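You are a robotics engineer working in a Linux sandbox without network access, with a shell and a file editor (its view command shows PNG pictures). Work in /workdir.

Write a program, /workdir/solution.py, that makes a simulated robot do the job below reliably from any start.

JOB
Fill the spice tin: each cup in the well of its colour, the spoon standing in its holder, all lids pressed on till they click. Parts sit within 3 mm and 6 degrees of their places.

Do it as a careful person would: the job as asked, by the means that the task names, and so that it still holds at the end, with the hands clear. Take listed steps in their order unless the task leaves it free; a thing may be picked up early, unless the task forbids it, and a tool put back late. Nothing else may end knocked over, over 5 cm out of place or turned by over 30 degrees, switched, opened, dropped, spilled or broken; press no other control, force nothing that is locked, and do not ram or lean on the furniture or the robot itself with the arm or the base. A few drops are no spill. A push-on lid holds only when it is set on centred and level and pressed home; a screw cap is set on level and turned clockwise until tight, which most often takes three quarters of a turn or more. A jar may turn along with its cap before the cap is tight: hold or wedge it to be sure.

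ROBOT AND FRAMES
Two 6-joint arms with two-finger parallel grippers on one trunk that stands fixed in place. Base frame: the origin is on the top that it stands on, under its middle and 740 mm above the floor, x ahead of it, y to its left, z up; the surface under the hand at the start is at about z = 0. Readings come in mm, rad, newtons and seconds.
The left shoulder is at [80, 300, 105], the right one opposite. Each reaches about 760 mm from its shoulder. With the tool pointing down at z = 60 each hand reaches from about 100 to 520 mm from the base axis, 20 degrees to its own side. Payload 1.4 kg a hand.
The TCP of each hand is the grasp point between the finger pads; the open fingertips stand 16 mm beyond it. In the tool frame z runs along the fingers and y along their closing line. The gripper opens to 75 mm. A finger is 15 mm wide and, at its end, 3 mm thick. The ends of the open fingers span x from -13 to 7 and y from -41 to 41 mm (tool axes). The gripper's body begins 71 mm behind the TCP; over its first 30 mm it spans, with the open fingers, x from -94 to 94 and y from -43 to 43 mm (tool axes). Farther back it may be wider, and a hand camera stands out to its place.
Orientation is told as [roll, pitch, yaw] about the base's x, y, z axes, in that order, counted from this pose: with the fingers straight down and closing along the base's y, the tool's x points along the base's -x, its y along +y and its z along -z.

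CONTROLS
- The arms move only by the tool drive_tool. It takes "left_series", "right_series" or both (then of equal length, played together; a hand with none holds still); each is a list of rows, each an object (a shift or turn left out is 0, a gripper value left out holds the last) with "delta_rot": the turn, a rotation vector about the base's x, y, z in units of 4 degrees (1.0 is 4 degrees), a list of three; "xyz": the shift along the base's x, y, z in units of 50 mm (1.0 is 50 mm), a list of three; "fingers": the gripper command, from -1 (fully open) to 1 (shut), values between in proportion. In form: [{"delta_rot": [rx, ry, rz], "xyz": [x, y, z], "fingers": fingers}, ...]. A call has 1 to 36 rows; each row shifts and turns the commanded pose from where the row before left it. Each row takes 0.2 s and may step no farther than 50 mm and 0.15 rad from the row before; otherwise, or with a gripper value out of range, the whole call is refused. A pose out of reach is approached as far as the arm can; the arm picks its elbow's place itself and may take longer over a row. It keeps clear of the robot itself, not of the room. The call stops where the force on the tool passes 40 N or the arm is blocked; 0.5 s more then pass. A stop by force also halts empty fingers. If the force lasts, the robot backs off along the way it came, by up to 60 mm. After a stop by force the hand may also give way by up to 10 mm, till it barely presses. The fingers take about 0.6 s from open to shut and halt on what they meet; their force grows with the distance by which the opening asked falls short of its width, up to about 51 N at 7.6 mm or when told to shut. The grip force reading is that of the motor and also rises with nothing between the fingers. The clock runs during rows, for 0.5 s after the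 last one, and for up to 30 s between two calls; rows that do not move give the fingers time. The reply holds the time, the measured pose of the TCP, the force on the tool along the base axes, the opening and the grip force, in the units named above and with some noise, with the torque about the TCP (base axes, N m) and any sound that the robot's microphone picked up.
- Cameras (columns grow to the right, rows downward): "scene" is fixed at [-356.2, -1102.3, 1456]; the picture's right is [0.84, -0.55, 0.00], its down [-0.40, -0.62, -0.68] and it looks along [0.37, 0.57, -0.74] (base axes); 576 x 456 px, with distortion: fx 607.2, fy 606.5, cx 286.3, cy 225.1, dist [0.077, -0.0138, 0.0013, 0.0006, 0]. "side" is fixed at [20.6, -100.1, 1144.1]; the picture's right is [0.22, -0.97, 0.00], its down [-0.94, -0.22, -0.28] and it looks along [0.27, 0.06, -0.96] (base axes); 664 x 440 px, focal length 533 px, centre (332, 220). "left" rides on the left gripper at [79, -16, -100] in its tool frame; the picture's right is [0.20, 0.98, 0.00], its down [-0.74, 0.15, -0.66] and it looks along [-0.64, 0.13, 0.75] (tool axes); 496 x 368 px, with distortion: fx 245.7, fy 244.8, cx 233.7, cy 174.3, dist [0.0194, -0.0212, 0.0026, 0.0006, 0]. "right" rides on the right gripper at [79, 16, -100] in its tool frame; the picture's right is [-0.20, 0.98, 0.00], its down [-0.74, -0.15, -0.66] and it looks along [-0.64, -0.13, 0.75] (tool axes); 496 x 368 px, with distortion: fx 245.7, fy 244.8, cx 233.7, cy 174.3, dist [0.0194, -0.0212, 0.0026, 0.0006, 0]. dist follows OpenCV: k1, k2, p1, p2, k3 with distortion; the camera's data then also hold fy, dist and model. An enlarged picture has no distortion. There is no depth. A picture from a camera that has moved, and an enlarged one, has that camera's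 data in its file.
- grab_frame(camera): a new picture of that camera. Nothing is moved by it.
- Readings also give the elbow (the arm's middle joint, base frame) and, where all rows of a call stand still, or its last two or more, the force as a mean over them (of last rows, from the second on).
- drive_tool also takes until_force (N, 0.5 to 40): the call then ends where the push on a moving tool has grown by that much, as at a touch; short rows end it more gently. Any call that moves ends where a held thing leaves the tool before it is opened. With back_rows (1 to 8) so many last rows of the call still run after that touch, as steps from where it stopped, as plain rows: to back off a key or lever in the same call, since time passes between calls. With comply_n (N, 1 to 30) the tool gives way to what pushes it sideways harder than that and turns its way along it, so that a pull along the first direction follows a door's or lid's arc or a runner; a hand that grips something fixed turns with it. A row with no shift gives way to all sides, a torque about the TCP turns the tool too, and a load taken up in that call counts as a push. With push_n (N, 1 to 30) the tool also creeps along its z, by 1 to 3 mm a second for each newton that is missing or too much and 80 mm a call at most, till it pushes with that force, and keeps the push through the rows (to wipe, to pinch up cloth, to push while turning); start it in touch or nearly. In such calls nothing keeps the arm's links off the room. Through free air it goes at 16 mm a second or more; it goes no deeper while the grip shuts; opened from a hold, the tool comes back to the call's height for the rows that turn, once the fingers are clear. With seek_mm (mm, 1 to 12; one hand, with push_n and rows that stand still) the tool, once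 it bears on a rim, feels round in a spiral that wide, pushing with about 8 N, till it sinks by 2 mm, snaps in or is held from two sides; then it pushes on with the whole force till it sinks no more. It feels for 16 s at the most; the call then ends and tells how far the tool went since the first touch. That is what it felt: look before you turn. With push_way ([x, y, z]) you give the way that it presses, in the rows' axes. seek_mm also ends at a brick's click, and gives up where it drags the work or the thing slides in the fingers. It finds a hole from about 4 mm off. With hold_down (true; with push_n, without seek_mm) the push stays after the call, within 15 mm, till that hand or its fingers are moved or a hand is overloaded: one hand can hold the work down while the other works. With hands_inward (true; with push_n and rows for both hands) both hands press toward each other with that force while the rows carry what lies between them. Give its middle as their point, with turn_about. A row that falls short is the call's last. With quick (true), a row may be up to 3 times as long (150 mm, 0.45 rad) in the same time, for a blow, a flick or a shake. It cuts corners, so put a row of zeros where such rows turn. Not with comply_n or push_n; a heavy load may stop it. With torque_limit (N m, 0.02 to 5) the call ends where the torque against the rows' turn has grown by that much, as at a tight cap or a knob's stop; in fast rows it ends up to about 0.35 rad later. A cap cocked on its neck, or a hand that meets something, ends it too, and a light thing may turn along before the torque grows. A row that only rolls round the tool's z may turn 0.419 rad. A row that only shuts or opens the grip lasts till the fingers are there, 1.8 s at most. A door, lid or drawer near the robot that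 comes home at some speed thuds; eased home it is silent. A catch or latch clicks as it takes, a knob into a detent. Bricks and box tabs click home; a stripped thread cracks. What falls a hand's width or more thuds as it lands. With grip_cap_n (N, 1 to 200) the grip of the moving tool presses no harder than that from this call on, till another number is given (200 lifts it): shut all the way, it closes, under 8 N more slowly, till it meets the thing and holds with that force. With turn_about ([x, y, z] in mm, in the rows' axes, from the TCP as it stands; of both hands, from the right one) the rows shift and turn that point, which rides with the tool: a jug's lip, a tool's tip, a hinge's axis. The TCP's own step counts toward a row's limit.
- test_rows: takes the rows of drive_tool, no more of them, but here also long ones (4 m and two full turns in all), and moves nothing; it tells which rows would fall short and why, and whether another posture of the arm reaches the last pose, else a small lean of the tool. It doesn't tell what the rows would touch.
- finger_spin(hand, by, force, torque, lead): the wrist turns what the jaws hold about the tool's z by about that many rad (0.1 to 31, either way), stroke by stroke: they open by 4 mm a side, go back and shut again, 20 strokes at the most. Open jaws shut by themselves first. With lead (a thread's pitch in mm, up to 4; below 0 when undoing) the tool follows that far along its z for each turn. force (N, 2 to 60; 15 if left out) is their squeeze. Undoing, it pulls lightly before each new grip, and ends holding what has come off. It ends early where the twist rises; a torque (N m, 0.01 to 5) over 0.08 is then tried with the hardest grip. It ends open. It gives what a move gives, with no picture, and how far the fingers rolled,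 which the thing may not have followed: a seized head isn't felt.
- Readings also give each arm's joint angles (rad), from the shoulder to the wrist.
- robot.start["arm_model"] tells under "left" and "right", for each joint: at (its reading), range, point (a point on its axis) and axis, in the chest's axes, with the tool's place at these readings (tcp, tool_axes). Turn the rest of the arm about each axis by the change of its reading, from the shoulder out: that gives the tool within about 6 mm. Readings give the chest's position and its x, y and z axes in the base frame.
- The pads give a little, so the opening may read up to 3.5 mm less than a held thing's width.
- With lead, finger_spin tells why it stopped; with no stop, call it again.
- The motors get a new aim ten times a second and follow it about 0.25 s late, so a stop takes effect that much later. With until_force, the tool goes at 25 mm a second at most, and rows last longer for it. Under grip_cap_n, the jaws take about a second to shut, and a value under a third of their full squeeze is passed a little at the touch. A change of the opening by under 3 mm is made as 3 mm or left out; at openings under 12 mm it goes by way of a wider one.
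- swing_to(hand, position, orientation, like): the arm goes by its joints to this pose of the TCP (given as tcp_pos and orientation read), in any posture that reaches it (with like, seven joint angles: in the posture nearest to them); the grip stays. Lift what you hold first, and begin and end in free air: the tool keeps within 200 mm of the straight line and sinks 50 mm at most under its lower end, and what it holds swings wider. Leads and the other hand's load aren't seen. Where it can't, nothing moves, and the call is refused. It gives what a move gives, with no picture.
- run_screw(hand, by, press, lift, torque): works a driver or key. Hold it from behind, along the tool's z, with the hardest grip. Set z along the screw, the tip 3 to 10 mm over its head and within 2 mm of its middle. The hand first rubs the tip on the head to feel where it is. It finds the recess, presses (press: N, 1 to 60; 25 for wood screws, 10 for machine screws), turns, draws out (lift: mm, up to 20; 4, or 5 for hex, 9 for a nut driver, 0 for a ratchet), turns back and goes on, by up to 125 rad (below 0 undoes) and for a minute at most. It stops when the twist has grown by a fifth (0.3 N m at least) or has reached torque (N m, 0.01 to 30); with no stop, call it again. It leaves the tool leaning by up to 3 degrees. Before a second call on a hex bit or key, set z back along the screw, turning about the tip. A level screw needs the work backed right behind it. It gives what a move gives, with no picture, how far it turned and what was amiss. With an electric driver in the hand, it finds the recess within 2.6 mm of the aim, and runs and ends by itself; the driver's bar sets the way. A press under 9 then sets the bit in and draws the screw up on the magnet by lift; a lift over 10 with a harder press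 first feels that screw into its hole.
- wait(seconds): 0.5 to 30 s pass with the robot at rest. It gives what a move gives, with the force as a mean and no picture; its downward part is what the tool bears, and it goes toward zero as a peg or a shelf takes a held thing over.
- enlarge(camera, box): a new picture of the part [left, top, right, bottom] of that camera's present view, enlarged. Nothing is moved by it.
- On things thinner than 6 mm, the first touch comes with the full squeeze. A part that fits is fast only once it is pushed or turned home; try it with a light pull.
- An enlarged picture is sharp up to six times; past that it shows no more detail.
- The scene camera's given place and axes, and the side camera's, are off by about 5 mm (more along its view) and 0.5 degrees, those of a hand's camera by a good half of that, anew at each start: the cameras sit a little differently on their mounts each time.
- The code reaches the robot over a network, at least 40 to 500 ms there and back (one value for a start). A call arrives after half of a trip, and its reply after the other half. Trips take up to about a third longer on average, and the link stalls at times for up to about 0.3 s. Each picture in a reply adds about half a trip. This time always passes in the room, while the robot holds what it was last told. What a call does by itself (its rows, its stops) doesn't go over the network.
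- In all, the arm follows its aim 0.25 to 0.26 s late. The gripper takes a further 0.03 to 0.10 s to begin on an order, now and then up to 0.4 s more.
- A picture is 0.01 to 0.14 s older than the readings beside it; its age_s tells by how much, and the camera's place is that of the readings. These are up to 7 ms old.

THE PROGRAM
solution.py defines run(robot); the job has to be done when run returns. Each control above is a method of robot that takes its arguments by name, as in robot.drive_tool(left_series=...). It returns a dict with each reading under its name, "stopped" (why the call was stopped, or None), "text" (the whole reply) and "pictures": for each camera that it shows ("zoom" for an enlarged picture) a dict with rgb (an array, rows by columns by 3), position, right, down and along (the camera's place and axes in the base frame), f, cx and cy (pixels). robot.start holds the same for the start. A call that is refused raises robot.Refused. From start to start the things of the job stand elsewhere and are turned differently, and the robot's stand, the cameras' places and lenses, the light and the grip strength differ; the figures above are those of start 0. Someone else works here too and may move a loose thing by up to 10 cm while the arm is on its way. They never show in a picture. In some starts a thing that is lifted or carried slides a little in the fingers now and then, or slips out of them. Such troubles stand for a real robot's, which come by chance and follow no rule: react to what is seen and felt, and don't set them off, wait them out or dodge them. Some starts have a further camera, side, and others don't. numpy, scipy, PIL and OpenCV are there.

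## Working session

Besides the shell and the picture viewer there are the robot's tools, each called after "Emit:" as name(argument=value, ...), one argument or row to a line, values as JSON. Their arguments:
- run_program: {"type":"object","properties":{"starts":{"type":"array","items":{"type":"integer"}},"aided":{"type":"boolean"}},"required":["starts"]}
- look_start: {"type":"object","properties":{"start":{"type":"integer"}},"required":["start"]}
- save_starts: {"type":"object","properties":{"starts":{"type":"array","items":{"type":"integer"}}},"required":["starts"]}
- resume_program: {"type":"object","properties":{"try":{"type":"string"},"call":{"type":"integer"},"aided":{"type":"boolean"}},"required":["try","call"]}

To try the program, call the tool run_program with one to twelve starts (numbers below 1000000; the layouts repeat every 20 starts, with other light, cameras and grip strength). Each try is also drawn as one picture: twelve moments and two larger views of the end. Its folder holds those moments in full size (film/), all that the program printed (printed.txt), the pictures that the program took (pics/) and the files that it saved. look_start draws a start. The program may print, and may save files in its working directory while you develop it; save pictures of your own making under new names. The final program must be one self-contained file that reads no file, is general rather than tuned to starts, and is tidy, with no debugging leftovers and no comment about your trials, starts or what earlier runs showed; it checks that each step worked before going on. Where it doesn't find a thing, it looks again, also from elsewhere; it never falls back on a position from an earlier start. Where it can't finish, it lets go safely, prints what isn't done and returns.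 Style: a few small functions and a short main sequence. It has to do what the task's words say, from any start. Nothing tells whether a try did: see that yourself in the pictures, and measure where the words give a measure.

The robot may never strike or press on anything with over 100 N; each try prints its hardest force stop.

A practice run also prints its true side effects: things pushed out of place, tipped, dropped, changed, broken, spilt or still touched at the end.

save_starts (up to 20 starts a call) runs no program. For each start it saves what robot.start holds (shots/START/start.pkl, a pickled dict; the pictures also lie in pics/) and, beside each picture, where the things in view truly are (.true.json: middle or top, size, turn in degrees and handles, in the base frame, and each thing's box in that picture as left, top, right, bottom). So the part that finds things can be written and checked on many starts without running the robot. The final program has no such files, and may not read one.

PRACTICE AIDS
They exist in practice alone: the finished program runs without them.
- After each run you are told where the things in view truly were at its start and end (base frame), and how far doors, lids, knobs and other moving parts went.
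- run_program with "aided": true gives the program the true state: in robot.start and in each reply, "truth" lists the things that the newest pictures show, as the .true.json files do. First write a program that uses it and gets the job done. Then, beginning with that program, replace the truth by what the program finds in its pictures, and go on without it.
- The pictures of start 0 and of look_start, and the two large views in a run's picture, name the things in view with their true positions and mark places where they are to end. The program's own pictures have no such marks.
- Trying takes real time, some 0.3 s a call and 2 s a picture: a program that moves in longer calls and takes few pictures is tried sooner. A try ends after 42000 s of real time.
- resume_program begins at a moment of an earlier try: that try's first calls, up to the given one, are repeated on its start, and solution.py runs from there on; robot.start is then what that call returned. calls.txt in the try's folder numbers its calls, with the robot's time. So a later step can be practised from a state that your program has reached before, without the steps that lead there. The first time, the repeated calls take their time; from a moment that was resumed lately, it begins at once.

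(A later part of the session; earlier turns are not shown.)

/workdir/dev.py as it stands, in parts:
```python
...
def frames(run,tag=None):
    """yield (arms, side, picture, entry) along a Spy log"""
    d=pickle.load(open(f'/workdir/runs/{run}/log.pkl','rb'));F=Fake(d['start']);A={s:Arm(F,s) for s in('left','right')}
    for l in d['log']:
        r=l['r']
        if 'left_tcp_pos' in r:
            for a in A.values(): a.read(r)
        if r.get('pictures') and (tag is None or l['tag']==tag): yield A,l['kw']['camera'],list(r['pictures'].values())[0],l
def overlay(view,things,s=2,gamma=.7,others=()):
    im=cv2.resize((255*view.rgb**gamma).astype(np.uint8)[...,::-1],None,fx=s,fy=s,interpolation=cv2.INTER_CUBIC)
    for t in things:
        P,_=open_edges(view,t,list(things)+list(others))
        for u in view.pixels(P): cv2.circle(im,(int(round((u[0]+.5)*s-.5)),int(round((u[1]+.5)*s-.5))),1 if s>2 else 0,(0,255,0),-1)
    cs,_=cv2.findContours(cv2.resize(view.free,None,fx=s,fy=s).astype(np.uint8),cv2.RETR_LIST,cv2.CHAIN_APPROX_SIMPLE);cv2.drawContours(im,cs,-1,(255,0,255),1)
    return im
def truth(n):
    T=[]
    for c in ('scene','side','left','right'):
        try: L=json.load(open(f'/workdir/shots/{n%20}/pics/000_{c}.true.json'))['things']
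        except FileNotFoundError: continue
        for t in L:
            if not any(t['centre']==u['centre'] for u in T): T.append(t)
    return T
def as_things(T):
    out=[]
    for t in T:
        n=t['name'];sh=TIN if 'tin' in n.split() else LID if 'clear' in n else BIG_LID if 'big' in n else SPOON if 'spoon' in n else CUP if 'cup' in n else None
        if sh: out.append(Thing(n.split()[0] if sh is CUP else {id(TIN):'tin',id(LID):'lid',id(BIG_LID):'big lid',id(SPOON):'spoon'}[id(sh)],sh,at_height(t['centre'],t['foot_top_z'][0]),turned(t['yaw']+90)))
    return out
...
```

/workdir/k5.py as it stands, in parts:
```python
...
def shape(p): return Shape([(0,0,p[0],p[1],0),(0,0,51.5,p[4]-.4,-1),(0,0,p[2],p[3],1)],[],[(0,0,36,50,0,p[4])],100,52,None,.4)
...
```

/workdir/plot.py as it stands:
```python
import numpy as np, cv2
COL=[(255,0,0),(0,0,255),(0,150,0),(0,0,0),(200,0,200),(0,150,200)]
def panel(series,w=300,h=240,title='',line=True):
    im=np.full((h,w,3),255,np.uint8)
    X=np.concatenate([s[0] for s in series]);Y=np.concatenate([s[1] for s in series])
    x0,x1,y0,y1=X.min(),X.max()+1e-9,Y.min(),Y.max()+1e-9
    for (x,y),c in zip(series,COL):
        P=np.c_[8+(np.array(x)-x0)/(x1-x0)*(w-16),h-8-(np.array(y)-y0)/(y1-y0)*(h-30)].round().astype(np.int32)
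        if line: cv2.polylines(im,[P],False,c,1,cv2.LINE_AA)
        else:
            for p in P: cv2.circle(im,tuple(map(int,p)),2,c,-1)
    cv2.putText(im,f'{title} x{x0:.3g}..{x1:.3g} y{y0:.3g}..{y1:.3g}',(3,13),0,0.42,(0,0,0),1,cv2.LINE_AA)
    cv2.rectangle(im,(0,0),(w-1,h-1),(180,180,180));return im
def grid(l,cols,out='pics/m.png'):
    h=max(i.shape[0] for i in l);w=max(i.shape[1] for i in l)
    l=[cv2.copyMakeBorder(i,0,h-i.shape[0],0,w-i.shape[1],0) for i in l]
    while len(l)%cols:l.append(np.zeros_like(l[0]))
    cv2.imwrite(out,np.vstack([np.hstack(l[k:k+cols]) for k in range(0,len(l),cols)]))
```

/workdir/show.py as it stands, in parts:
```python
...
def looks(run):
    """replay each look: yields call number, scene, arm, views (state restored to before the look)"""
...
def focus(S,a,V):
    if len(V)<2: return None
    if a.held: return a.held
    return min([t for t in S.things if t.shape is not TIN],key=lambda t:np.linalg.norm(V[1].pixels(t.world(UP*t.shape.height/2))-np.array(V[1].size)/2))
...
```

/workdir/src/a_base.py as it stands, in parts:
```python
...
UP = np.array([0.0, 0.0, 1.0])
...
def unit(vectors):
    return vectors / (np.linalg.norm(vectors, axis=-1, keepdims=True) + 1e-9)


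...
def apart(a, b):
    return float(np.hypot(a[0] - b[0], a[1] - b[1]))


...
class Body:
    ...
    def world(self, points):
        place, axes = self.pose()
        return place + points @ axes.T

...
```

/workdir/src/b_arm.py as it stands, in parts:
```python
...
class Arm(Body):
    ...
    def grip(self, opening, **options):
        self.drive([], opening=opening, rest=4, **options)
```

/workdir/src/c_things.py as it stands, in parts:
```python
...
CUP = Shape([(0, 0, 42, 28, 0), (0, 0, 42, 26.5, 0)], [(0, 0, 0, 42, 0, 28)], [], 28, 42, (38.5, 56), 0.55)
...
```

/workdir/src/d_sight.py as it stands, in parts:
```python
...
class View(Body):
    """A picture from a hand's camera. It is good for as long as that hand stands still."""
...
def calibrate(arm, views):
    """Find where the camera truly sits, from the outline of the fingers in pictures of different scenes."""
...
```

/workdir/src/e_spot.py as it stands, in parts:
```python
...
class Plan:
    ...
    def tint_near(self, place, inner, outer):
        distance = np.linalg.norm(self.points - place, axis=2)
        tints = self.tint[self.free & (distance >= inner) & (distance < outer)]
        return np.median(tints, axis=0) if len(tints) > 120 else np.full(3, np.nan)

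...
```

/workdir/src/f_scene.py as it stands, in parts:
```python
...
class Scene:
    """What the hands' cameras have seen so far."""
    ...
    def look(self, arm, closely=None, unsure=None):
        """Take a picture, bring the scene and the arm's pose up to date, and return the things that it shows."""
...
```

View /workdir/pics/m.jpg

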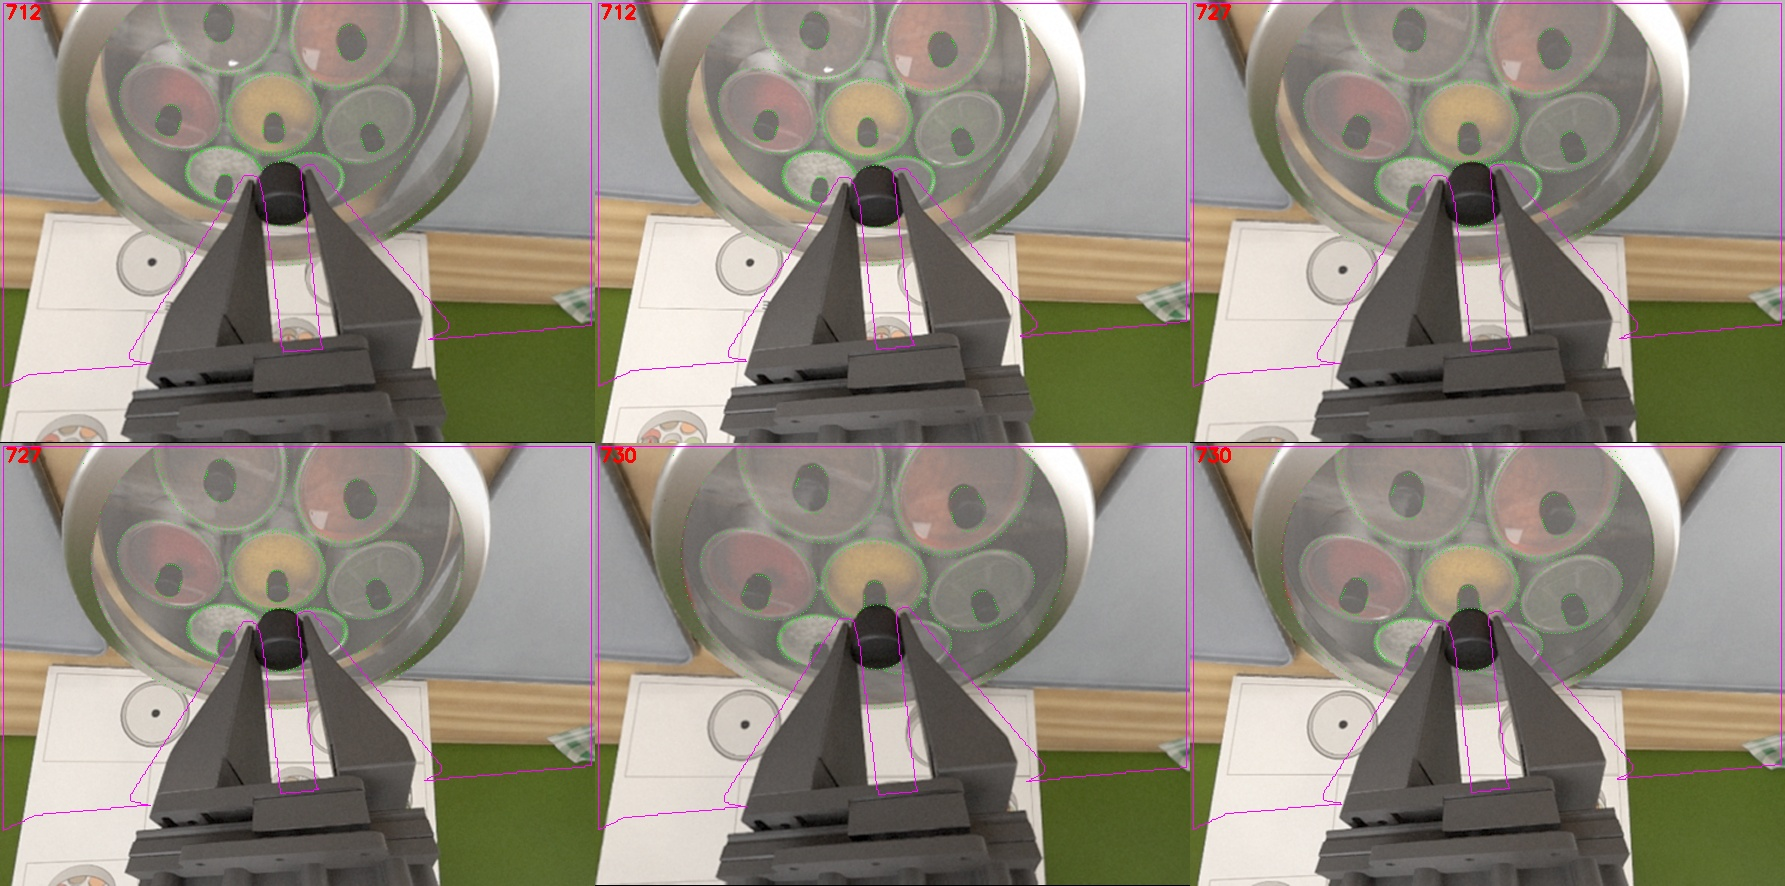

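```bash
cd /workdir && grep -n "not \|search\|survey\|miss\|While" runs/018_start1/printed.txt | cut -c1-700; sed -n '/\[88\]/,/\[112\]/p' runs/018_start1/printed.txt | cut -c1-150
```

```text
3:[42] survey [('masoor', [205.0, 68.0]), ('chilli', [310.0, 68.0]), ('cumin', [312.0, -26.0]), ('mustard', [205.0, -25.0]), ('urad', [311.0, 162.0]), ('lid', [420.0, -21.0]), ('lid', [418.0, 163.0]), ('tin', [347.0, -203.0]), ('lid', [407.0, -397.0]), ('lid', [302.0, -391.0]), ('lid', [192.0, -394.0]), ('big lid', [293.0, -563.0]), ('fennel', [202.0, 264.0]), ('spoon', [416.0, 257.0]), ('turmeric', [206.0, 162.0]), ('lid', [307.0, 263.0]), ('lid', [415.0, 68.0])]
25:[88] search urad [290.0, 170.0, 135.0] ['masoor', 'chilli', 'urad', 'cumin', 'lid', 'lid', 'lid', 'spoon']
33:[105] the urad cup: the urad is not where it was
34:[107] search urad [250.0, 30.0, 135.0] ['chilli', 'mustard', 'cumin', 'masoor', 'lid']
35:[110] search urad [260.0, 20.0, 135.0] ['masoor', 'chilli', 'cumin', 'urad', 'mustard', 'lid', 'lid']
97:[264] the fennel cup: the fennel is not where it was
98:[267] search fennel [240.0, -85.0, 135.0] ['tin', 'fennel', 'mustard', 'turmeric']
187:[509] the lid of the cumin cup: the lid is not where it was
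262:[696] the big lid: the big lid is not where it was
263:[699] search big lid [250.0, -570.0, 135.0] ['big lid']
274:[731] the big lid: the tin is not where it was
285:[768] the big lid: the tin is not where it was
294:[796] the big lid: the tin is not where it was
297:[811] the big lid: the big lid is not where it was
[88] search urad [290.0, 170.0, 135.0] ['masoor', 'chilli', 'urad', 'cumin', 'lid', 'lid', 'lid', 'spoon']
[88] plan right urad []
[88] plan right urad [np.float64(5.5)]
[88] plan left urad [6.0]
[93] over urad [-0.3, 1.8, 15.0]
[94] down [-0.4, 1.5, 0.7]
[97] gripped 54.9 [-1.2, -0.2, -2.0] [0.4, -0.2, -0.1]
[99] lifted [-0.9, -0.5, -1.7] [0.5, -0.4, -0.1]
[105] the urad cup: the urad is not where it was
[107] search urad [250.0, 30.0, 135.0] ['chilli', 'mustard', 'cumin', 'masoor', 'lid']
[110] search urad [260.0, 20.0, 135.0] ['masoor', 'chilli', 'cumin', 'urad', 'mustard', 'lid', 'lid']
[110] plan right urad [np.float64(3.4), np.float64(3.7), np.float64(4.0)]
[115] over urad [1.5, -1.4, 21.8]
[116] down [1.4, -1.2, -0.5]
[119] gripped 55.4 [1.3, -0.1, -0.8] [0.2, -0.3, -0.0]
[121] lifted [1.7, 0.1, -0.6] [0.1, -0.5, -0.0]
[124] top [-2.4, -0.6, 74.7] [0.2, 0.7]
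[129] settled [-0.8, -0.7, 14.3]
[131] mouth [-0.4, -3.2, 13.6] [-1.1, -0.2] [('urad cu', [53.4, -34.9], 16.0, 2)]
[135] settled [-0.5, -0.8, 13.9]
[137] mouth [-0.6, -0.7, 13.9] [-0.2, -0.1] [('urad cu', [52.5, -31.9], 17.0, 1)]
[140] sunk [-1.1, -0.8, 0.7] [-0.3, -0.0] [0.5, 0.8, 5.8] [('urad cu', [51.5, -31.9], 4.0, 0)]
[144] seated urad True [-0.3, -1.3, 0.5] 1.2 [('urad cu', [51.5, -31.9], 4.0, 0)]
[144] DONE the urad cup
[144] plan right mustard [6.0]
[149] over mustard [1.6, -0.3, 15.9]
[150] down [2.4, -0.1, 1.2]
[153] gripped 54.7 [3.1, -0.0, -0.5] [-0.2, -0.0, 0.0]
[155] lifted [3.5, -0.2, -0.3] [-0.2, -0.6, 0.0]
[158] top [1.1, -2.8, 71.7] [0.4, 0.5]
[161] settled [0.9, 0.4, 12.9]
[163] mouth [2.0, -0.4, 13.4] [-0.0, -0.3] [('mustard', [54.5, 30.1], 17.0, 0)]
[165] settled [-0.0, 0.2, 14.4]
[167] mouth [-0.1, 0.1, 14.0] [-0.1, -0.0] [('mustard', [52.5, 30.1], 18.0, 0)]
[170] sunk [-0.9, -0.2, 0.1] [0.1, -0.1] [0.5, -0.2, 2.7] [('mustard', [52.5, 30.1], 4.0, 0)]
[174] seated mustard True [-0.4, 0.0, -0.2] 0.6 [('mustard', [52.5, 30.1], 4.0, 0)]
[174] DONE the mustard cup
[174] plan right chilli [np.float64(5.2)]
[179] over chilli [-0.9, -0.1, 15.0]
[180] down [-0.1, 0.1, 2.2]
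[183] gripped 54.7 [1.7, -0.3, 0.4] [0.3, 0.2, -0.1]
[185] lifted [1.7, -0.3, 0.5] [0.3, 0.1, -0.1]
[188] top [-4.1, 3.3, 72.2] [-0.6, -0.9]
[191] settled [0.0, 0.5, 14.1]
[193] mouth [0.7, -1.2, 14.8] [0.2, -0.2] [('chilli ', [0.9, -62.0], 18.0, 0)]
[199] settled [-0.3, 1.0, 14.2]
[201] mouth [-0.1, 1.1, 13.8] [-0.1, -0.0] [('chilli ', [-0.0, -60.0], 18.0, 0)]
[204] sunk [-0.4, 0.7, -0.0] [-0.1, -0.4] [0.0, -0.7, 4.8] [('chilli ', [-1.1, -61.0], 4.0, 0)]
[208] seated chilli True [1.4, 0.1, 0.2] 0.4 [('chilli ', [0.9, -61.0], 4.0, 0)]
[208] DONE the chilli cup
[208] plan right cumin [6.0]
[213] over cumin [2.6, -3.3, 19.1]
[217] over cumin [0.5, 0.4, 17.4]
[218] down [0.6, 0.4, 2.3]
[221] gripped 55.2 [0.8, -0.0, 0.7] [0.1, 0.1, -0.0]
[223] lifted [1.2, 0.1, 0.5] [0.4, -0.2, -0.1]
[226] top [0.6, 3.7, 75.0] [0.9, -0.3]
[229] settled [-0.5, -0.4, 13.8]
[231] mouth [-1.2, -2.1, 13.3] [-1.2, -0.3] [('cumin c', [-53.6, -32.1], 15.0, 1)]
[233] settled [-0.1, -0.7, 13.3]
[235] mouth [0.1, -0.8, 12.9] [-0.2, 0.1] [('cumin c', [-52.6, -31.1], 16.0, 0)]
[238] sunk [-1.0, -1.0, 0.5] [-0.1, 0.0] [-0.8, 0.6, 5.8] [('cumin c', [-53.6, -31.1], 4.0, 0)]
[242] seated cumin True [-0.4, -0.9, 0.3] 0.4 [('cumin c', [-53.6, -31.1], 4.0, 0)]
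[242] DONE the cumin cup
[242] plan right fennel []
[242] plan right fennel [6.0]
[242] plan left fennel [6.0]
[248] over fennel [3.2, -0.4, 13.7]
[252] over fennel [0.2, -0.1, 15.6]
[253] down [1.1, -0.6, 0.4]
[256] gripped 55.0 [-0.8, -0.3, -2.2] [-0.0, -0.4, 0.0]
[258] lifted [-0.5, -0.0, -2.3] [-0.0, -0.2, 0.0]
[264] the fennel cup: the fennel is not where it was
[267] search fennel [240.0, -85.0, 135.0] ['tin', 'fennel', 'mustard', 'turmeric']
[267] plan right fennel [np.float64(5.7)]
[272] over fennel [0.9, -1.0, 19.1]
[273] down [1.3, -0.8, 0.0]
[276] gripped 54.7 [1.6, -0.1, -2.2] [-0.1, -0.2, 0.0]
[278] lifted [2.1, -0.2, -2.3] [0.2, 0.2, -0.0]
[281] top [1.2, -0.1, 71.9] [0.4, -0.6]
[282] settled [-0.1, 0.1, 12.5]
[284] mouth [0.8, -1.0, 12.5] [-0.0, -0.6] [('fennel ', [1.0, 60.0], 16.0, 1)]
[287] sunk [-0.3, -0.9, -0.1] [0.1, -0.2] [0.0, 0.3, 2.8] [('fennel ', [0.0, 60.0], 4.0, 0)]
[291] seated fennel True [-0.3, -1.2, 0.5] 0.2 [('fennel ', [0.0, 60.0], 4.0, 0)]
[291] DONE the fennel cup
[291] plan right masoor [np.float64(0.7), np.float64(1.9), np.float64(0.7), np.float64(0.6), np.float64(1.6), np.float64(0.4), np.float64(0.7), np.flo
[296] over masoor [3.2, -3.4, 21.2]
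[300] over masoor [-0.0, -0.3, 18.3]
[301] down [1.4, 0.0, 2.0]
[304] gripped 55.4 [0.3, 0.1, 1.1] [0.2, -0.3, -0.0]
[306] lifted [0.4, 0.1, 1.2] [0.0, 0.1, -0.0]
[309] top [-3.2, 0.5, 75.7] [0.2, -0.8]
[314] settled [-0.4, 0.9, 14.0]
[316] mouth [1.6, -1.1, 12.6] [-0.1, -0.7] [('masoor ', [-50.5, 29.9], 16.0, 0)]
[322] settled [0.1, 1.1, 14.1]
[324] mouth [-0.2, 0.6, 14.2] [0.2, 0.4] [('masoor ', [-51.5, 31.9], 17.0, 1)]
[327] sunk [-1.6, -0.7, 1.0] [0.9, 1.3] [-0.7, -0.9, 10.1] [('masoor ', [-53.5, 30.9], 4.0, 2)]
[331] seated masoor True [0.1, 0.2, 0.9] 0.1 [('masoor ', [-51.5, 30.9], 4.0, 0)]
[331] DONE the masoor cup
[331] plan right lid [np.float64(4.5)]
[336] over lid [-2.7, 1.3, 15.5]
[340] over lid [-1.1, -0.1, 17.8]
[341] down [-5.8, -2.3, 0.3]
[350] gripped 11.5 [-2.8, -0.2, 0.3] [0.3, 0.6, -0.0]
[352] lifted [-3.4, -0.3, 0.9] [0.7, 1.6, -0.1]
[355] top [1.8, 2.9, 34.7] [0.7, -0.4]
[364] settled [1.4, -1.1, 9.4]
[366] mouth [1.5, -0.6, 10.0] [-0.1, 0.0] [('clear c', [2.0, -1.0], 51.0, 0)]
[372] settled [-0.1, -0.8, 10.6]
[374] mouth [0.0, -0.8, 10.6] [-0.3, -0.4] [('clear c', [1.0, -2.0], 51.0, 0)]
[377] sunk [-0.6, -0.4, 1.7] [-0.7, -0.3] [0.8, 0.1, 9.2] [('clear c', [-0.0, -2.0], 42.0, 0)]
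[380] REPLY None ["right joints allow a turn about the tool's z of: [2.094, -2.094]", 'heard: snap'] ['stopped', 'text', "right joints allow a turn ab
[380] press 10 [0.6, 0.4, 19.1] [340.0, -202.1, 67.0]
[384] seated lid True [-0.1, 0.0, 0.7] 2.0 [('clear c', [-0.0, -1.0], 41.0, 0)]
[384] DONE the lid of the turmeric cup
[384] plan right lid [np.float64(4.5)]
[389] over lid [-4.2, -0.1, 15.9]
[393] over lid [-1.5, 1.0, 19.0]
[394] down [-4.0, 0.9, 0.9]
[403] gripped 11.9 [-1.1, -0.1, 0.4] [-0.3, 1.8, 0.1]
[405] lifted [-0.8, 0.1, 0.2] [-0.3, 2.4, 0.1]
[408] top [0.2, -1.7, 34.0] [-1.5, 2.4]
[415] settled [0.6, -0.4, 10.4]
[417] mouth [1.3, -0.2, 11.1] [-0.7, -0.7] [('clear c', [-0.0, -1.0], 41.0, 0), ('clear c', [54.5, -32.0], 52.0, 1)]
[423] settled [-0.3, -0.7, 9.2]
[425] mouth [-0.6, -0.7, 9.4] [-0.6, -0.4] [('clear c', [-0.0, -1.0], 41.0, 0), ('clear c', [52.4, -32.9], 50.0, 1)]
[428] sunk [0.4, -0.4, 0.9] [-1.8, -0.3] [0.6, -0.6, 6.0] [('clear c', [-0.0, -1.0], 41.0, 0), ('clear c', [53.5, -31.9], 42.0, 1)]
[431] REPLY None ["right joints allow a turn about the tool's z of: [2.094, -2.094]", 'heard: snap'] ['stopped', 'text', "right joints allow a turn ab
[431] press 10 [0.1, -0.5, 17.8] [395.5, -231.2, 66.2]
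[435] seated lid True [-0.1, 0.1, 0.4] 2.0 [('clear c', [-0.0, -1.0], 41.0, 0), ('clear c', [53.5, -30.9], 41.0, 0)]
[435] DONE the lid of the urad cup
[435] plan right lid [np.float64(4.5)]
[440] over lid [-0.2, -2.5, 16.6]
[441] down [-3.5, -2.6, 0.9]
[446] gripped 11.3 [-0.7, -0.3, 0.2] [0.3, 1.0, -0.0]
[448] lifted [-0.8, 0.1, 0.9] [0.1, 2.4, -0.0]
[451] top [0.8, 1.7, 34.2] [-1.7, -0.2]
[454] settled [0.3, -0.2, 8.7]
[456] mouth [1.0, -0.0, 9.3] [-1.3, -0.5] [('clear c', [-0.0, -1.0], 41.0, 0), ('clear c', [53.5, -30.9], 41.0, 0), ('clear c', [53.5, 30.1], 50.0, 1)
[460] settled [-0.4, 0.4, 9.5]
[462] mouth [-0.3, 0.5, 9.4] [-1.3, -0.6] [('clear c', [-0.0, -1.0], 41.0, 0), ('clear c', [53.5, -30.9], 41.0, 0), ('clear c', [52.5, 30.1], 51.0, 0)
[465] sunk [0.2, 0.2, 0.5] [-2.2, -0.9] [1.6, 0.1, 7.6] [('clear c', [-0.0, -1.0], 41.0, 0), ('clear c', [53.5, -30.9], 41.0, 0), ('clear c', [52.5, 3
[468] REPLY None ["right joints allow a turn about the tool's z of: [2.094, -2.094]", 'heard: snap'] ['stopped', 'text', "right joints allow a turn ab
[468] press 10 [1.4, 0.0, 18.0] [394.9, -168.4, 65.9]
[472] seated lid True [0.5, 0.6, -0.9] 2.0 [('clear c', [-0.0, -1.0], 41.0, 0), ('clear c', [53.5, -30.9], 41.0, 0), ('clear c', [52.5, 30.1], 41.0, 0
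[472] DONE the lid of the mustard cup
[472] plan right lid [np.float64(3.6), np.float64(2.7)]
[477] over lid [0.6, 0.6, 17.9]
[478] down [-1.1, 0.7, 0.8]
[481] gripped 11.3 [0.4, -0.5, 0.4] [-0.3, -1.2, 0.1]
[483] lifted [0.7, -0.2, 0.0] [-0.5, -1.1, 0.1]
[486] top [-2.0, 0.7, 34.0] [-2.2, 0.2]
[491] settled [0.1, -0.1, 9.6]
[493] mouth [0.5, -1.7, 10.5] [0.3, 0.4] [('clear c', [2.9, -63.1], 50.0, 3), ('clear c', [-0.0, -1.0], 41.0, 0), ('clear c', [53.5, -30.9], 41.0, 0),
[495] settled [0.0, 0.6, 9.4]
[497] mouth [0.2, 0.4, 9.4] [-0.1, -0.1] [('clear c', [1.9, -61.0], 49.0, 2), ('clear c', [-0.0, -1.0], 41.0, 0), ('clear c', [53.5, -30.9], 41.0, 0),
[500] sunk [-0.7, 0.3, 1.6] [-0.0, 0.1] [-0.3, -1.2, 8.3] [('clear c', [1.9, -61.0], 41.0, 2), ('clear c', [-1.0, -1.0], 41.0, 0), ('clear c', [52.5, 
[503] REPLY None ["right joints allow a turn about the tool's z of: [2.094, -2.094]", 'heard: snap'] ['stopped', 'text', "right joints allow a turn ab
[503] press 10 [-0.1, 0.4, 20.0] [347.7, -260.6, 66.6]
[507] seated lid True [0.8, 0.6, -0.9] 1.9 [('clear c', [0.9, -61.0], 41.0, 0), ('clear c', [-1.0, -1.0], 41.0, 0), ('clear c', [52.5, -30.9], 41.0, 0
[507] DONE the lid of the chilli cup
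[507] plan right lid [np.float64(3.6), np.float64(2.7)]
[509] the lid of the cumin cup: the lid is not where it was
[509] plan right lid []
[509] plan right lid [np.float64(4.5)]
[509] plan left lid [6.0]
[515] over lid [2.1, 0.8, 18.1]
[519] over lid [1.1, 0.6, 18.9]
[520] down [-1.4, 0.6, 0.7]
[523] gripped 11.3 [-1.4, -0.3, 0.8] [0.4, -0.3, -0.1]
[525] lifted [-0.8, -0.1, 0.8] [0.1, -0.1, -0.0]
[531] plan right lid [np.float64(4.5)]
[537] over lid [-0.8, -0.5, 15.5]
[538] down [-0.6, -0.4, 0.4]
[541] gripped 11.3 [-0.8, -0.3, 0.5] [-0.1, -0.5, 0.0]
[543] lifted [-1.3, -0.3, 1.2] [-0.6, -0.4, 0.1]
[546] top [1.5, -0.9, 32.3] [0.2, 2.2]
[547] settled [-0.1, -0.7, 8.5]
[549] mouth [-1.1, -0.8, 11.4] [-0.5, -0.3] [('clear c', [0.9, -61.0], 41.0, 0), ('clear c', [-54.6, -33.1], 51.0, 2), ('clear c', [-1.0, -1.0], 41.0,
[551] settled [-0.4, 0.0, 9.6]
[553] mouth [-0.6, -0.2, 10.5] [-0.5, -1.0] [('clear c', [0.9, -61.0], 41.0, 0), ('clear c', [-53.6, -32.1], 49.0, 2), ('clear c', [-1.0, -1.0], 41.0,
[556] sunk [-0.9, -0.1, 2.3] [-1.7, -1.6] [0.9, -0.9, 10.2] [('clear c', [0.9, -61.0], 41.0, 0), ('clear c', [-52.6, -32.1], 41.0, 2), ('clear c', [-1
[559] REPLY None ["right joints allow a turn about the tool's z of: [2.094, -2.094]", 'heard: snap'] ['stopped', 'text', "right joints allow a turn ab
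[559] press 10 [-0.4, 0.6, 21.7] [290.4, -232.0, 68.4]
[563] seated lid True [-0.1, 0.5, 0.3] 1.9 [('clear c', [0.9, -62.0], 41.0, 0), ('clear c', [-53.6, -32.1], 41.0, 0), ('clear c', [-1.0, -1.0], 41.0, 
[563] DONE the lid of the cumin cup
[563] plan right lid []
[563] plan right lid [np.float64(4.5)]
[563] plan left lid [6.0]
[569] over lid [1.6, 1.7, 14.6]
[570] down [0.4, 1.8, 0.4]
[573] gripped 11.3 [1.0, -0.4, 0.6] [0.2, -0.4, -0.0]
[575] lifted [1.3, -0.6, 0.5] [0.4, -0.5, -0.1]
[581] plan right lid [np.float64(4.5)]
[587] over lid [-0.8, -2.9, 18.8]
[591] over lid [0.3, -0.6, 19.1]
[592] down [-1.7, -0.1, 0.1]
[595] gripped 11.3 [-1.3, -0.4, 0.5] [-0.1, 0.2, 0.0]
[597] lifted [-2.4, -0.6, 1.1] [-0.4, 1.3, 0.1]
[600] top [0.6, -2.1, 34.0] [-0.8, -1.1]
[603] settled [0.0, 0.8, 9.9]
[605] mouth [0.9, -0.4, 10.6] [-0.3, -0.3] [('clear c', [0.9, -62.0], 41.0, 0), ('clear c', [-53.6, -32.1], 41.0, 0), ('clear c', [2.0, 60.0], 52.0, 0
[607] settled [-0.3, 0.3, 10.4]
[609] mouth [-0.4, 0.4, 10.5] [-0.1, -0.3] [('clear c', [0.9, -62.0], 41.0, 0), ('clear c', [-53.6, -32.1], 41.0, 0), ('clear c', [0.1, 61.0], 52.0, 0
[612] sunk [-0.5, -0.3, 0.8] [-0.8, -0.5] [0.0, -0.9, 7.9] [('clear c', [0.9, -61.0], 41.0, 0), ('clear c', [-53.6, -32.1], 41.0, 0), ('clear c', [0.0
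[615] REPLY None ["right joints allow a turn about the tool's z of: [2.094, -2.094]", 'heard: snap'] ['stopped', 'text', "right joints allow a turn ab
[615] press 10 [0.8, -0.9, 20.7] [341.9, -140.4, 66.0]
[619] seated lid True [-0.2, -0.0, 0.5] 1.9 [('clear c', [0.9, -61.0], 41.0, 0), ('clear c', [-53.6, -32.1], 41.0, 0), ('clear c', [0.0, 60.0], 41.0, 
[619] DONE the lid of the fennel cup
[619] plan right lid []
[619] plan right lid [np.float64(4.5)]
[619] plan left lid [6.0]
[625] over lid [2.1, 0.3, 11.8]
[629] over lid [1.6, 0.2, 15.4]
[630] down [-0.4, 0.1, 0.7]
[633] gripped 11.2 [-0.2, -0.4, 1.0] [-0.1, 0.1, 0.0]
[635] lifted [0.4, 0.0, 0.5] [-0.5, 0.8, 0.1]
[641] plan right lid [np.float64(4.5)]
[647] over lid [1.8, -2.6, 18.3]
[651] over lid [1.7, -0.4, 18.7]
[652] down [1.4, -0.2, 0.1]
[655] gripped 11.3 [1.3, -0.4, -0.1] [-0.4, 0.0, 0.1]
[657] lifted [0.6, -0.4, 0.6] [-0.9, 0.8, 0.2]
[660] top [-1.8, 2.8, 35.0] [-1.9, -1.0]
[667] settled [-0.7, 0.0, 10.2]
[669] mouth [0.1, -1.6, 11.0] [-0.6, -0.4] [('clear c', [-51.5, 28.9], 52.0, 1), ('clear c', [0.9, -61.0], 41.0, 0), ('clear c', [-53.6, -32.1], 41.0,
[673] settled [-0.3, -0.1, 10.1]
[675] mouth [-0.2, -0.3, 10.2] [-0.1, 0.1] [('clear c', [-52.5, 30.9], 50.0, 2), ('clear c', [0.9, -61.0], 41.0, 0), ('clear c', [-53.6, -32.1], 41.0,
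[678] sunk [-2.1, -1.5, 3.5] [-0.0, 0.5] [1.0, 0.0, 9.1] [('clear c', [-53.5, 29.9], 43.0, 2), ('clear c', [0.9, -61.0], 41.0, 0), ('clear c', [-53.6,
[680] settled [-0.2, 0.4, 9.9]
[682] mouth [0.2, 1.0, 10.0] [0.2, -0.2] [('clear c', [-51.5, 31.9], 50.0, 2), ('clear c', [0.9, -61.0], 41.0, 0), ('clear c', [-53.6, -32.1], 41.0, 0
[685] sunk [-0.4, -0.0, 1.1] [0.5, 0.0] [-0.5, 0.3, 6.4] [('clear c', [-52.5, 30.9], 41.0, 2), ('clear c', [0.9, -61.0], 41.0, 0), ('clear c', [-53.6,
[688] REPLY None ["right joints allow a turn about the tool's z of: [2.094, -2.269]", 'heard: snap'] ['stopped', 'text', "right joints allow a turn ab
[688] press 10 [0.3, 0.8, 19.2] [293.1, -169.8, 66.8]
[692] seated lid True [-0.0, 0.4, 0.6] 2.2 [('clear c', [-52.5, 29.9], 41.0, 0), ('clear c', [0.9, -61.0], 41.0, 0), ('clear c', [-53.6, -32.1], 41.0,
[692] DONE the lid of the masoor cup
[692] plan right big lid [6.0]
[696] the big lid: the big lid is not where it was
[699] search big lid [250.0, -570.0, 135.0] ['big lid']
[699] plan right big lid [6.0]
[704] over big lid [-0.8, -0.2, 20.3]
[705] down [-2.1, -0.3, -0.3]
[708] gripped 24.6 [-1.4, -0.2, 0.1] [-0.1, -0.1, 0.0]
[710] lifted [-0.6, -0.0, -0.2] [-0.1, 0.1, 0.0]
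[713] top [-3.1, 2.3, 28.9] [1.2, 0.2]
[722] settled [0.1, -1.3, 14.0]
[724] mouth [1.4, -0.9, 13.5] [0.2, 0.5] []
[726] settled [0.5, 0.0, 13.9]
[728] mouth [0.9, 0.2, 14.1] [-0.2, -0.0] []
[731] the big lid: the tin is not where it was
[738] plan right big lid [6.0]
[743] over big lid [1.4, 1.9, 20.6]
[744] down [1.3, 2.0, 0.2]
[747] gripped 24.6 [2.3, -0.0, 0.1] [-0.1, -0.1, 0.0]
[749] lifted [3.0, -0.0, -0.1] [-0.1, 0.0, 0.0]
[752] top [-2.5, 1.8, 31.7] [1.1, 0.1]
[759] settled [0.1, 0.4, 13.1]
[761] mouth [1.6, 0.7, 12.9] [-0.0, 0.0] []
[763] settled [0.6, 0.1, 13.8]
[765] mouth [0.6, 0.3, 14.0] [-0.0, 0.2] []
[768] the big lid: the tin is not where it was
[775] plan right big lid [6.0]
[780] over big lid [1.9, 1.0, 19.5]
[784] over big lid [1.3, -0.7, 20.0]
[785] down [1.3, -0.3, 1.0]
[788] gripped 24.6 [2.1, -0.1, 0.7] [-0.0, -0.1, 0.0]
[790] lifted [2.4, -0.1, 0.6] [-0.1, 0.0, 0.0]
[793] top [-2.5, 0.1, 31.4] [1.1, 0.2]
[794] settled [0.4, 0.1, 12.3]
[796] the big lid: the tin is not where it was
[803] plan right big lid [6.0]
[808] over big lid [2.1, 2.4, 19.3]
[811] the big lid: the big lid is not where it was
```

```bash
cd /workdir && cat > tt.py <<'E'
from show import *
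import dev
out=[];want=[int(x) for x in sys.argv[2:]];F=dev.fit
def spy(views,things,*a,**k):
    s=F(views,things,*a,**k);print('   ',[(t.name,round(v,2)) for t,v in s.items()]);spy.things=list(things);return s
dev.fit=spy
for n,make in looks(sys.argv[1]):
    if n in want:
        S,a,V=make();print(n,a.side,a.place.round());seen=S.look(a,focus(S,a,V))
        for v in V:
            im=overlay(v,spy.things,1.1,others=S.things);cv2.putText(im,str(n),(5,18),0,.6,(0,0,255),2);out.append(im)
grid(out,3,'pics/m.jpg')
E
cp tt.py why.py; python why.py 018_start1 105 264 509 696 811 810
```

```text
105 left [255.  29.  97.]
    [('chilli', np.float64(0.64)), ('mustard', np.float64(0.65)), ('urad', np.float64(0.52)), ('cumin', np.float64(0.66)), ('masoor', np.float64(0.67)), ('lid', np.float64(0.58)), ('lid', np.float64(0.61))]
264 left [205. -23.  96.]
    [('fennel', np.float64(0.49))]
509 right [ 543. -291.  112.]
    []
696 right [ 289. -559.   75.]
    []
811 right [ 293. -552.   76.]
    []
```

View /workdir/pics/m.jpg

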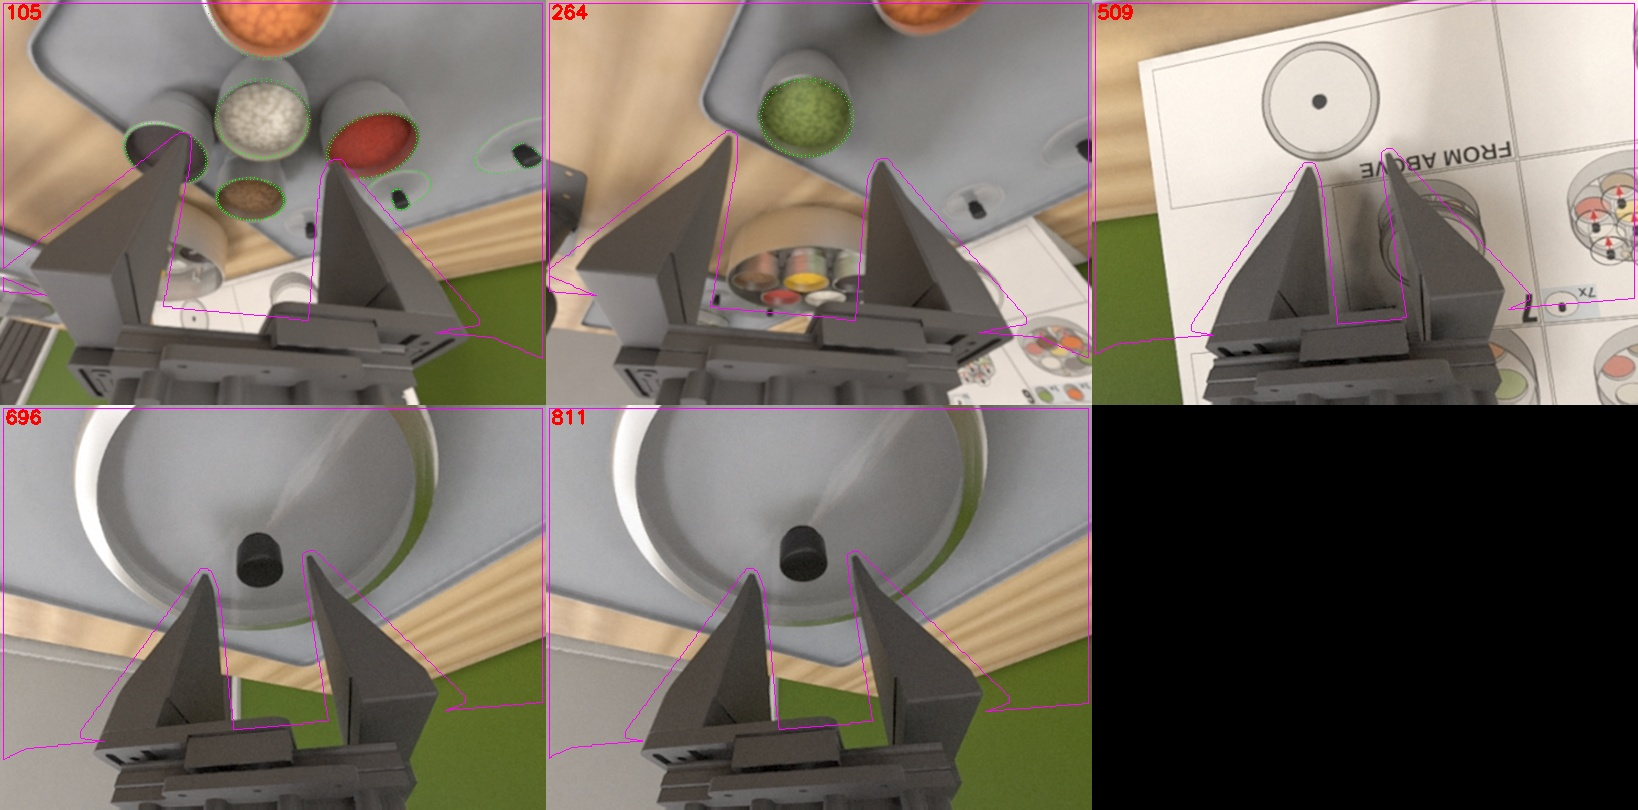

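```bash
cd /workdir && cat > t7.py <<'E'
# stats of spotted things, true vs false, over survey frames and aided runs
from show import *
import dev
F=dev.fit;SST=dev.spot_small_things;rec=[];cur={}
def spy(views,things,*a,**k):
    s=F(views,things,*a,**k);cur['s']=s;return s
def sst(plan): cur['plan']=plan;return SST(plan)
dev.fit=spy;dev.spot_small_things=sst
def record(run,n,S,a,T):
    cur['s']={};S.look(a)
    for t,v in cur['s'].items():
        if t.parent is not None: continue
        p=t.place;ok=any(u.name==t.name and apart(u.place,p)<(40 if t.shape.radius>50 else 25) for u in T);pl=cur['plan']
        top=t.world(UP*(t.shape.grip[0] if t.shape.grip else 12));c=pl.eye+(top-pl.eye)*(12-pl.eye[2])/(top[2]-pl.eye[2])
        rec.append((run,n,a.side,t.name if t.shape is not CUP else 'cup',ok,v,p[:2],pl.tint_near(c,16,26),np.degrees(np.arcsin(unit(pl.eye-p)[2]))))
for f in sorted(glob.glob('runs/008_start*')):
    n=int(f.split('start')[1]);T=as_things(truth(n));S=None;V={'left':[],'right':[]}
    for A,s,p,l in frames(f[5:],'survey'): V[s].append(View(A[s],p))
    for s in V: calibrate(A[s],V[s])
    M={s:A[s].mount for s in A}
    for k,(A,s,p,l) in enumerate(frames(f[5:],'survey')):
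        if S is None: S=Scene(A['left'].robot);S.left,S.right=A['left'],A['right']
        A[s].mount=M[s];v=View(A[s],p);S.frame=lambda a:v;record(f[5:],k,S,A[s],T)
for run in sys.argv[1:]:
    d=pickle.load(open(f'runs/{run}/log.pkl','rb'))
    for n,make in looks(run):
        S,a,V=make()
        if n>24: record(run,n,S,a,as_things(d['log'][n-1]['r']['truth']))
pickle.dump(rec,open('rec.pkl','wb'))
E
time python t7.py 018_start1; cat > t8.py <<'E'
from dev import *
rec=pickle.load(open('rec.pkl','rb'))
for name in('cup','lid','big lid','spoon','tin'):
    for ok in(True,False):
        R=[r for r in rec if r[3]==name and r[4]==ok]
        if not R: continue
        print(name,ok,len(R),'support',np.percentile([r[5] for r in R],[0,2,10,50,90,100]))
        if name in('lid','big lid'): print('     around',np.nanpercentile([r[7] for r in R],[0,2,50,98,100],axis=0).T.round(2).tolist())
        if not ok:
            for r in sorted(R,key=lambda r:-r[5])[:7]: print('      ',r[0],r[1],round(r[5],2),r[6].round(),r[7],round(r[8]))
E
python t8.py
```

```text
cup True 265 support [0.49 0.58 0.63 0.74 0.83 0.86]
cup False 25 support [0.34 0.34 0.39 0.45 0.55 0.7 ]
       008_start2 2 0.7 [ 401. -136.] [ 0.91 -0.16 -0.71] 34
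       008_start0 2 0.67 [367. -69.] [ 0.24 -1.49 -0.5 ] 42
       008_start9 4 0.55 [ 225. -144.] [nan nan nan] 40
       008_start5 2 0.55 [ 362. -160.] [ 0.28 -1.44 -0.63] 34
       008_start13 2 0.51 [ 302. -202.] [nan nan nan] 34
       008_start9 3 0.5 [ 452. -125.] [ 0.03 -0.03 -0.51] 46
       008_start0 1 0.5 [349. -51.] [nan nan nan] 36
lid True 243 support [0.22 0.24 0.51 0.66 0.76 0.81]
     around [[-0.05, -0.04, 0.01, 0.08, 0.15], [-0.08, -0.06, -0.01, 0.03, 0.04], [-1.04, -0.96, -0.68, -0.5, -0.45]]
lid False 13 support [0.21 0.23 0.27 0.33 0.5  0.57]
     around [[-0.04, -0.04, 0.05, 0.12, 0.13], [-0.09, -0.09, -0.07, 0.04, 0.05], [-0.98, -0.97, -0.68, -0.12, -0.1]]
       008_start13 1 0.57 [460.  -2.] [-0.04  0.03 -0.73] 35
       008_start7 3 0.51 [426.  -5.] [ 0.07 -0.09 -0.92] 39
       008_start6 3 0.5 [454.  20.] [ 0.    0.01 -0.98] 36
       008_start13 3 0.49 [453.  11.] [ 0.13 -0.07 -0.89] 37
       018_start1 448 0.4 [ 546. -295.] [ 0.07 -0.09 -0.37] 36
       018_start1 437 0.4 [ 547. -298.] [ 0.07 -0.09 -0.33] 36
       018_start1 157 0.33 [579. -74.] [ 0.07 -0.09 -0.33] 34
big lid True 2 support [0.69 0.7  0.7  0.72 0.75 0.75]
     around [[0.13, 0.13, 0.14, 0.14, 0.14], [-0.06, -0.06, -0.05, -0.04, -0.04], [-0.92, -0.91, -0.78, -0.65, -0.65]]
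big lid False 26 support [0.21 0.29 0.65 0.82 0.83 0.83]
     around [[-0.03, -0.02, 0.02, 0.06, 0.08], [-0.06, -0.06, -0.02, 0.02, 0.02], [-1.61, -1.58, -0.87, -0.58, -0.46]]
       018_start1 742 0.83 [ 293. -558.] [ 0.02 -0.03 -1.48] 57
       008_start17 7 0.83 [ 347. -556.] [ 0.01 -0.01 -0.85] 58
       018_start1 738 0.83 [ 294. -558.] [ 0.02 -0.02 -0.94] 60
       018_start1 803 0.83 [ 293. -551.] [ 0.02 -0.02 -0.89] 61
       018_start1 775 0.83 [ 294. -554.] [ 0.02 -0.02 -0.79] 61
       018_start1 807 0.82 [ 293. -551.] [ 0.02 -0.02 -1.53] 57
       018_start1 783 0.82 [ 293. -554.] [ 0.02 -0.02 -1.61] 57
spoon True 23 support [0.64 0.65 0.67 0.72 0.78 0.81]
tin True 109 support [0.   0.07 0.69 0.75 0.8  0.83]
real	1m2.291s
user	1m3.083s
sys	0m0.736s
```

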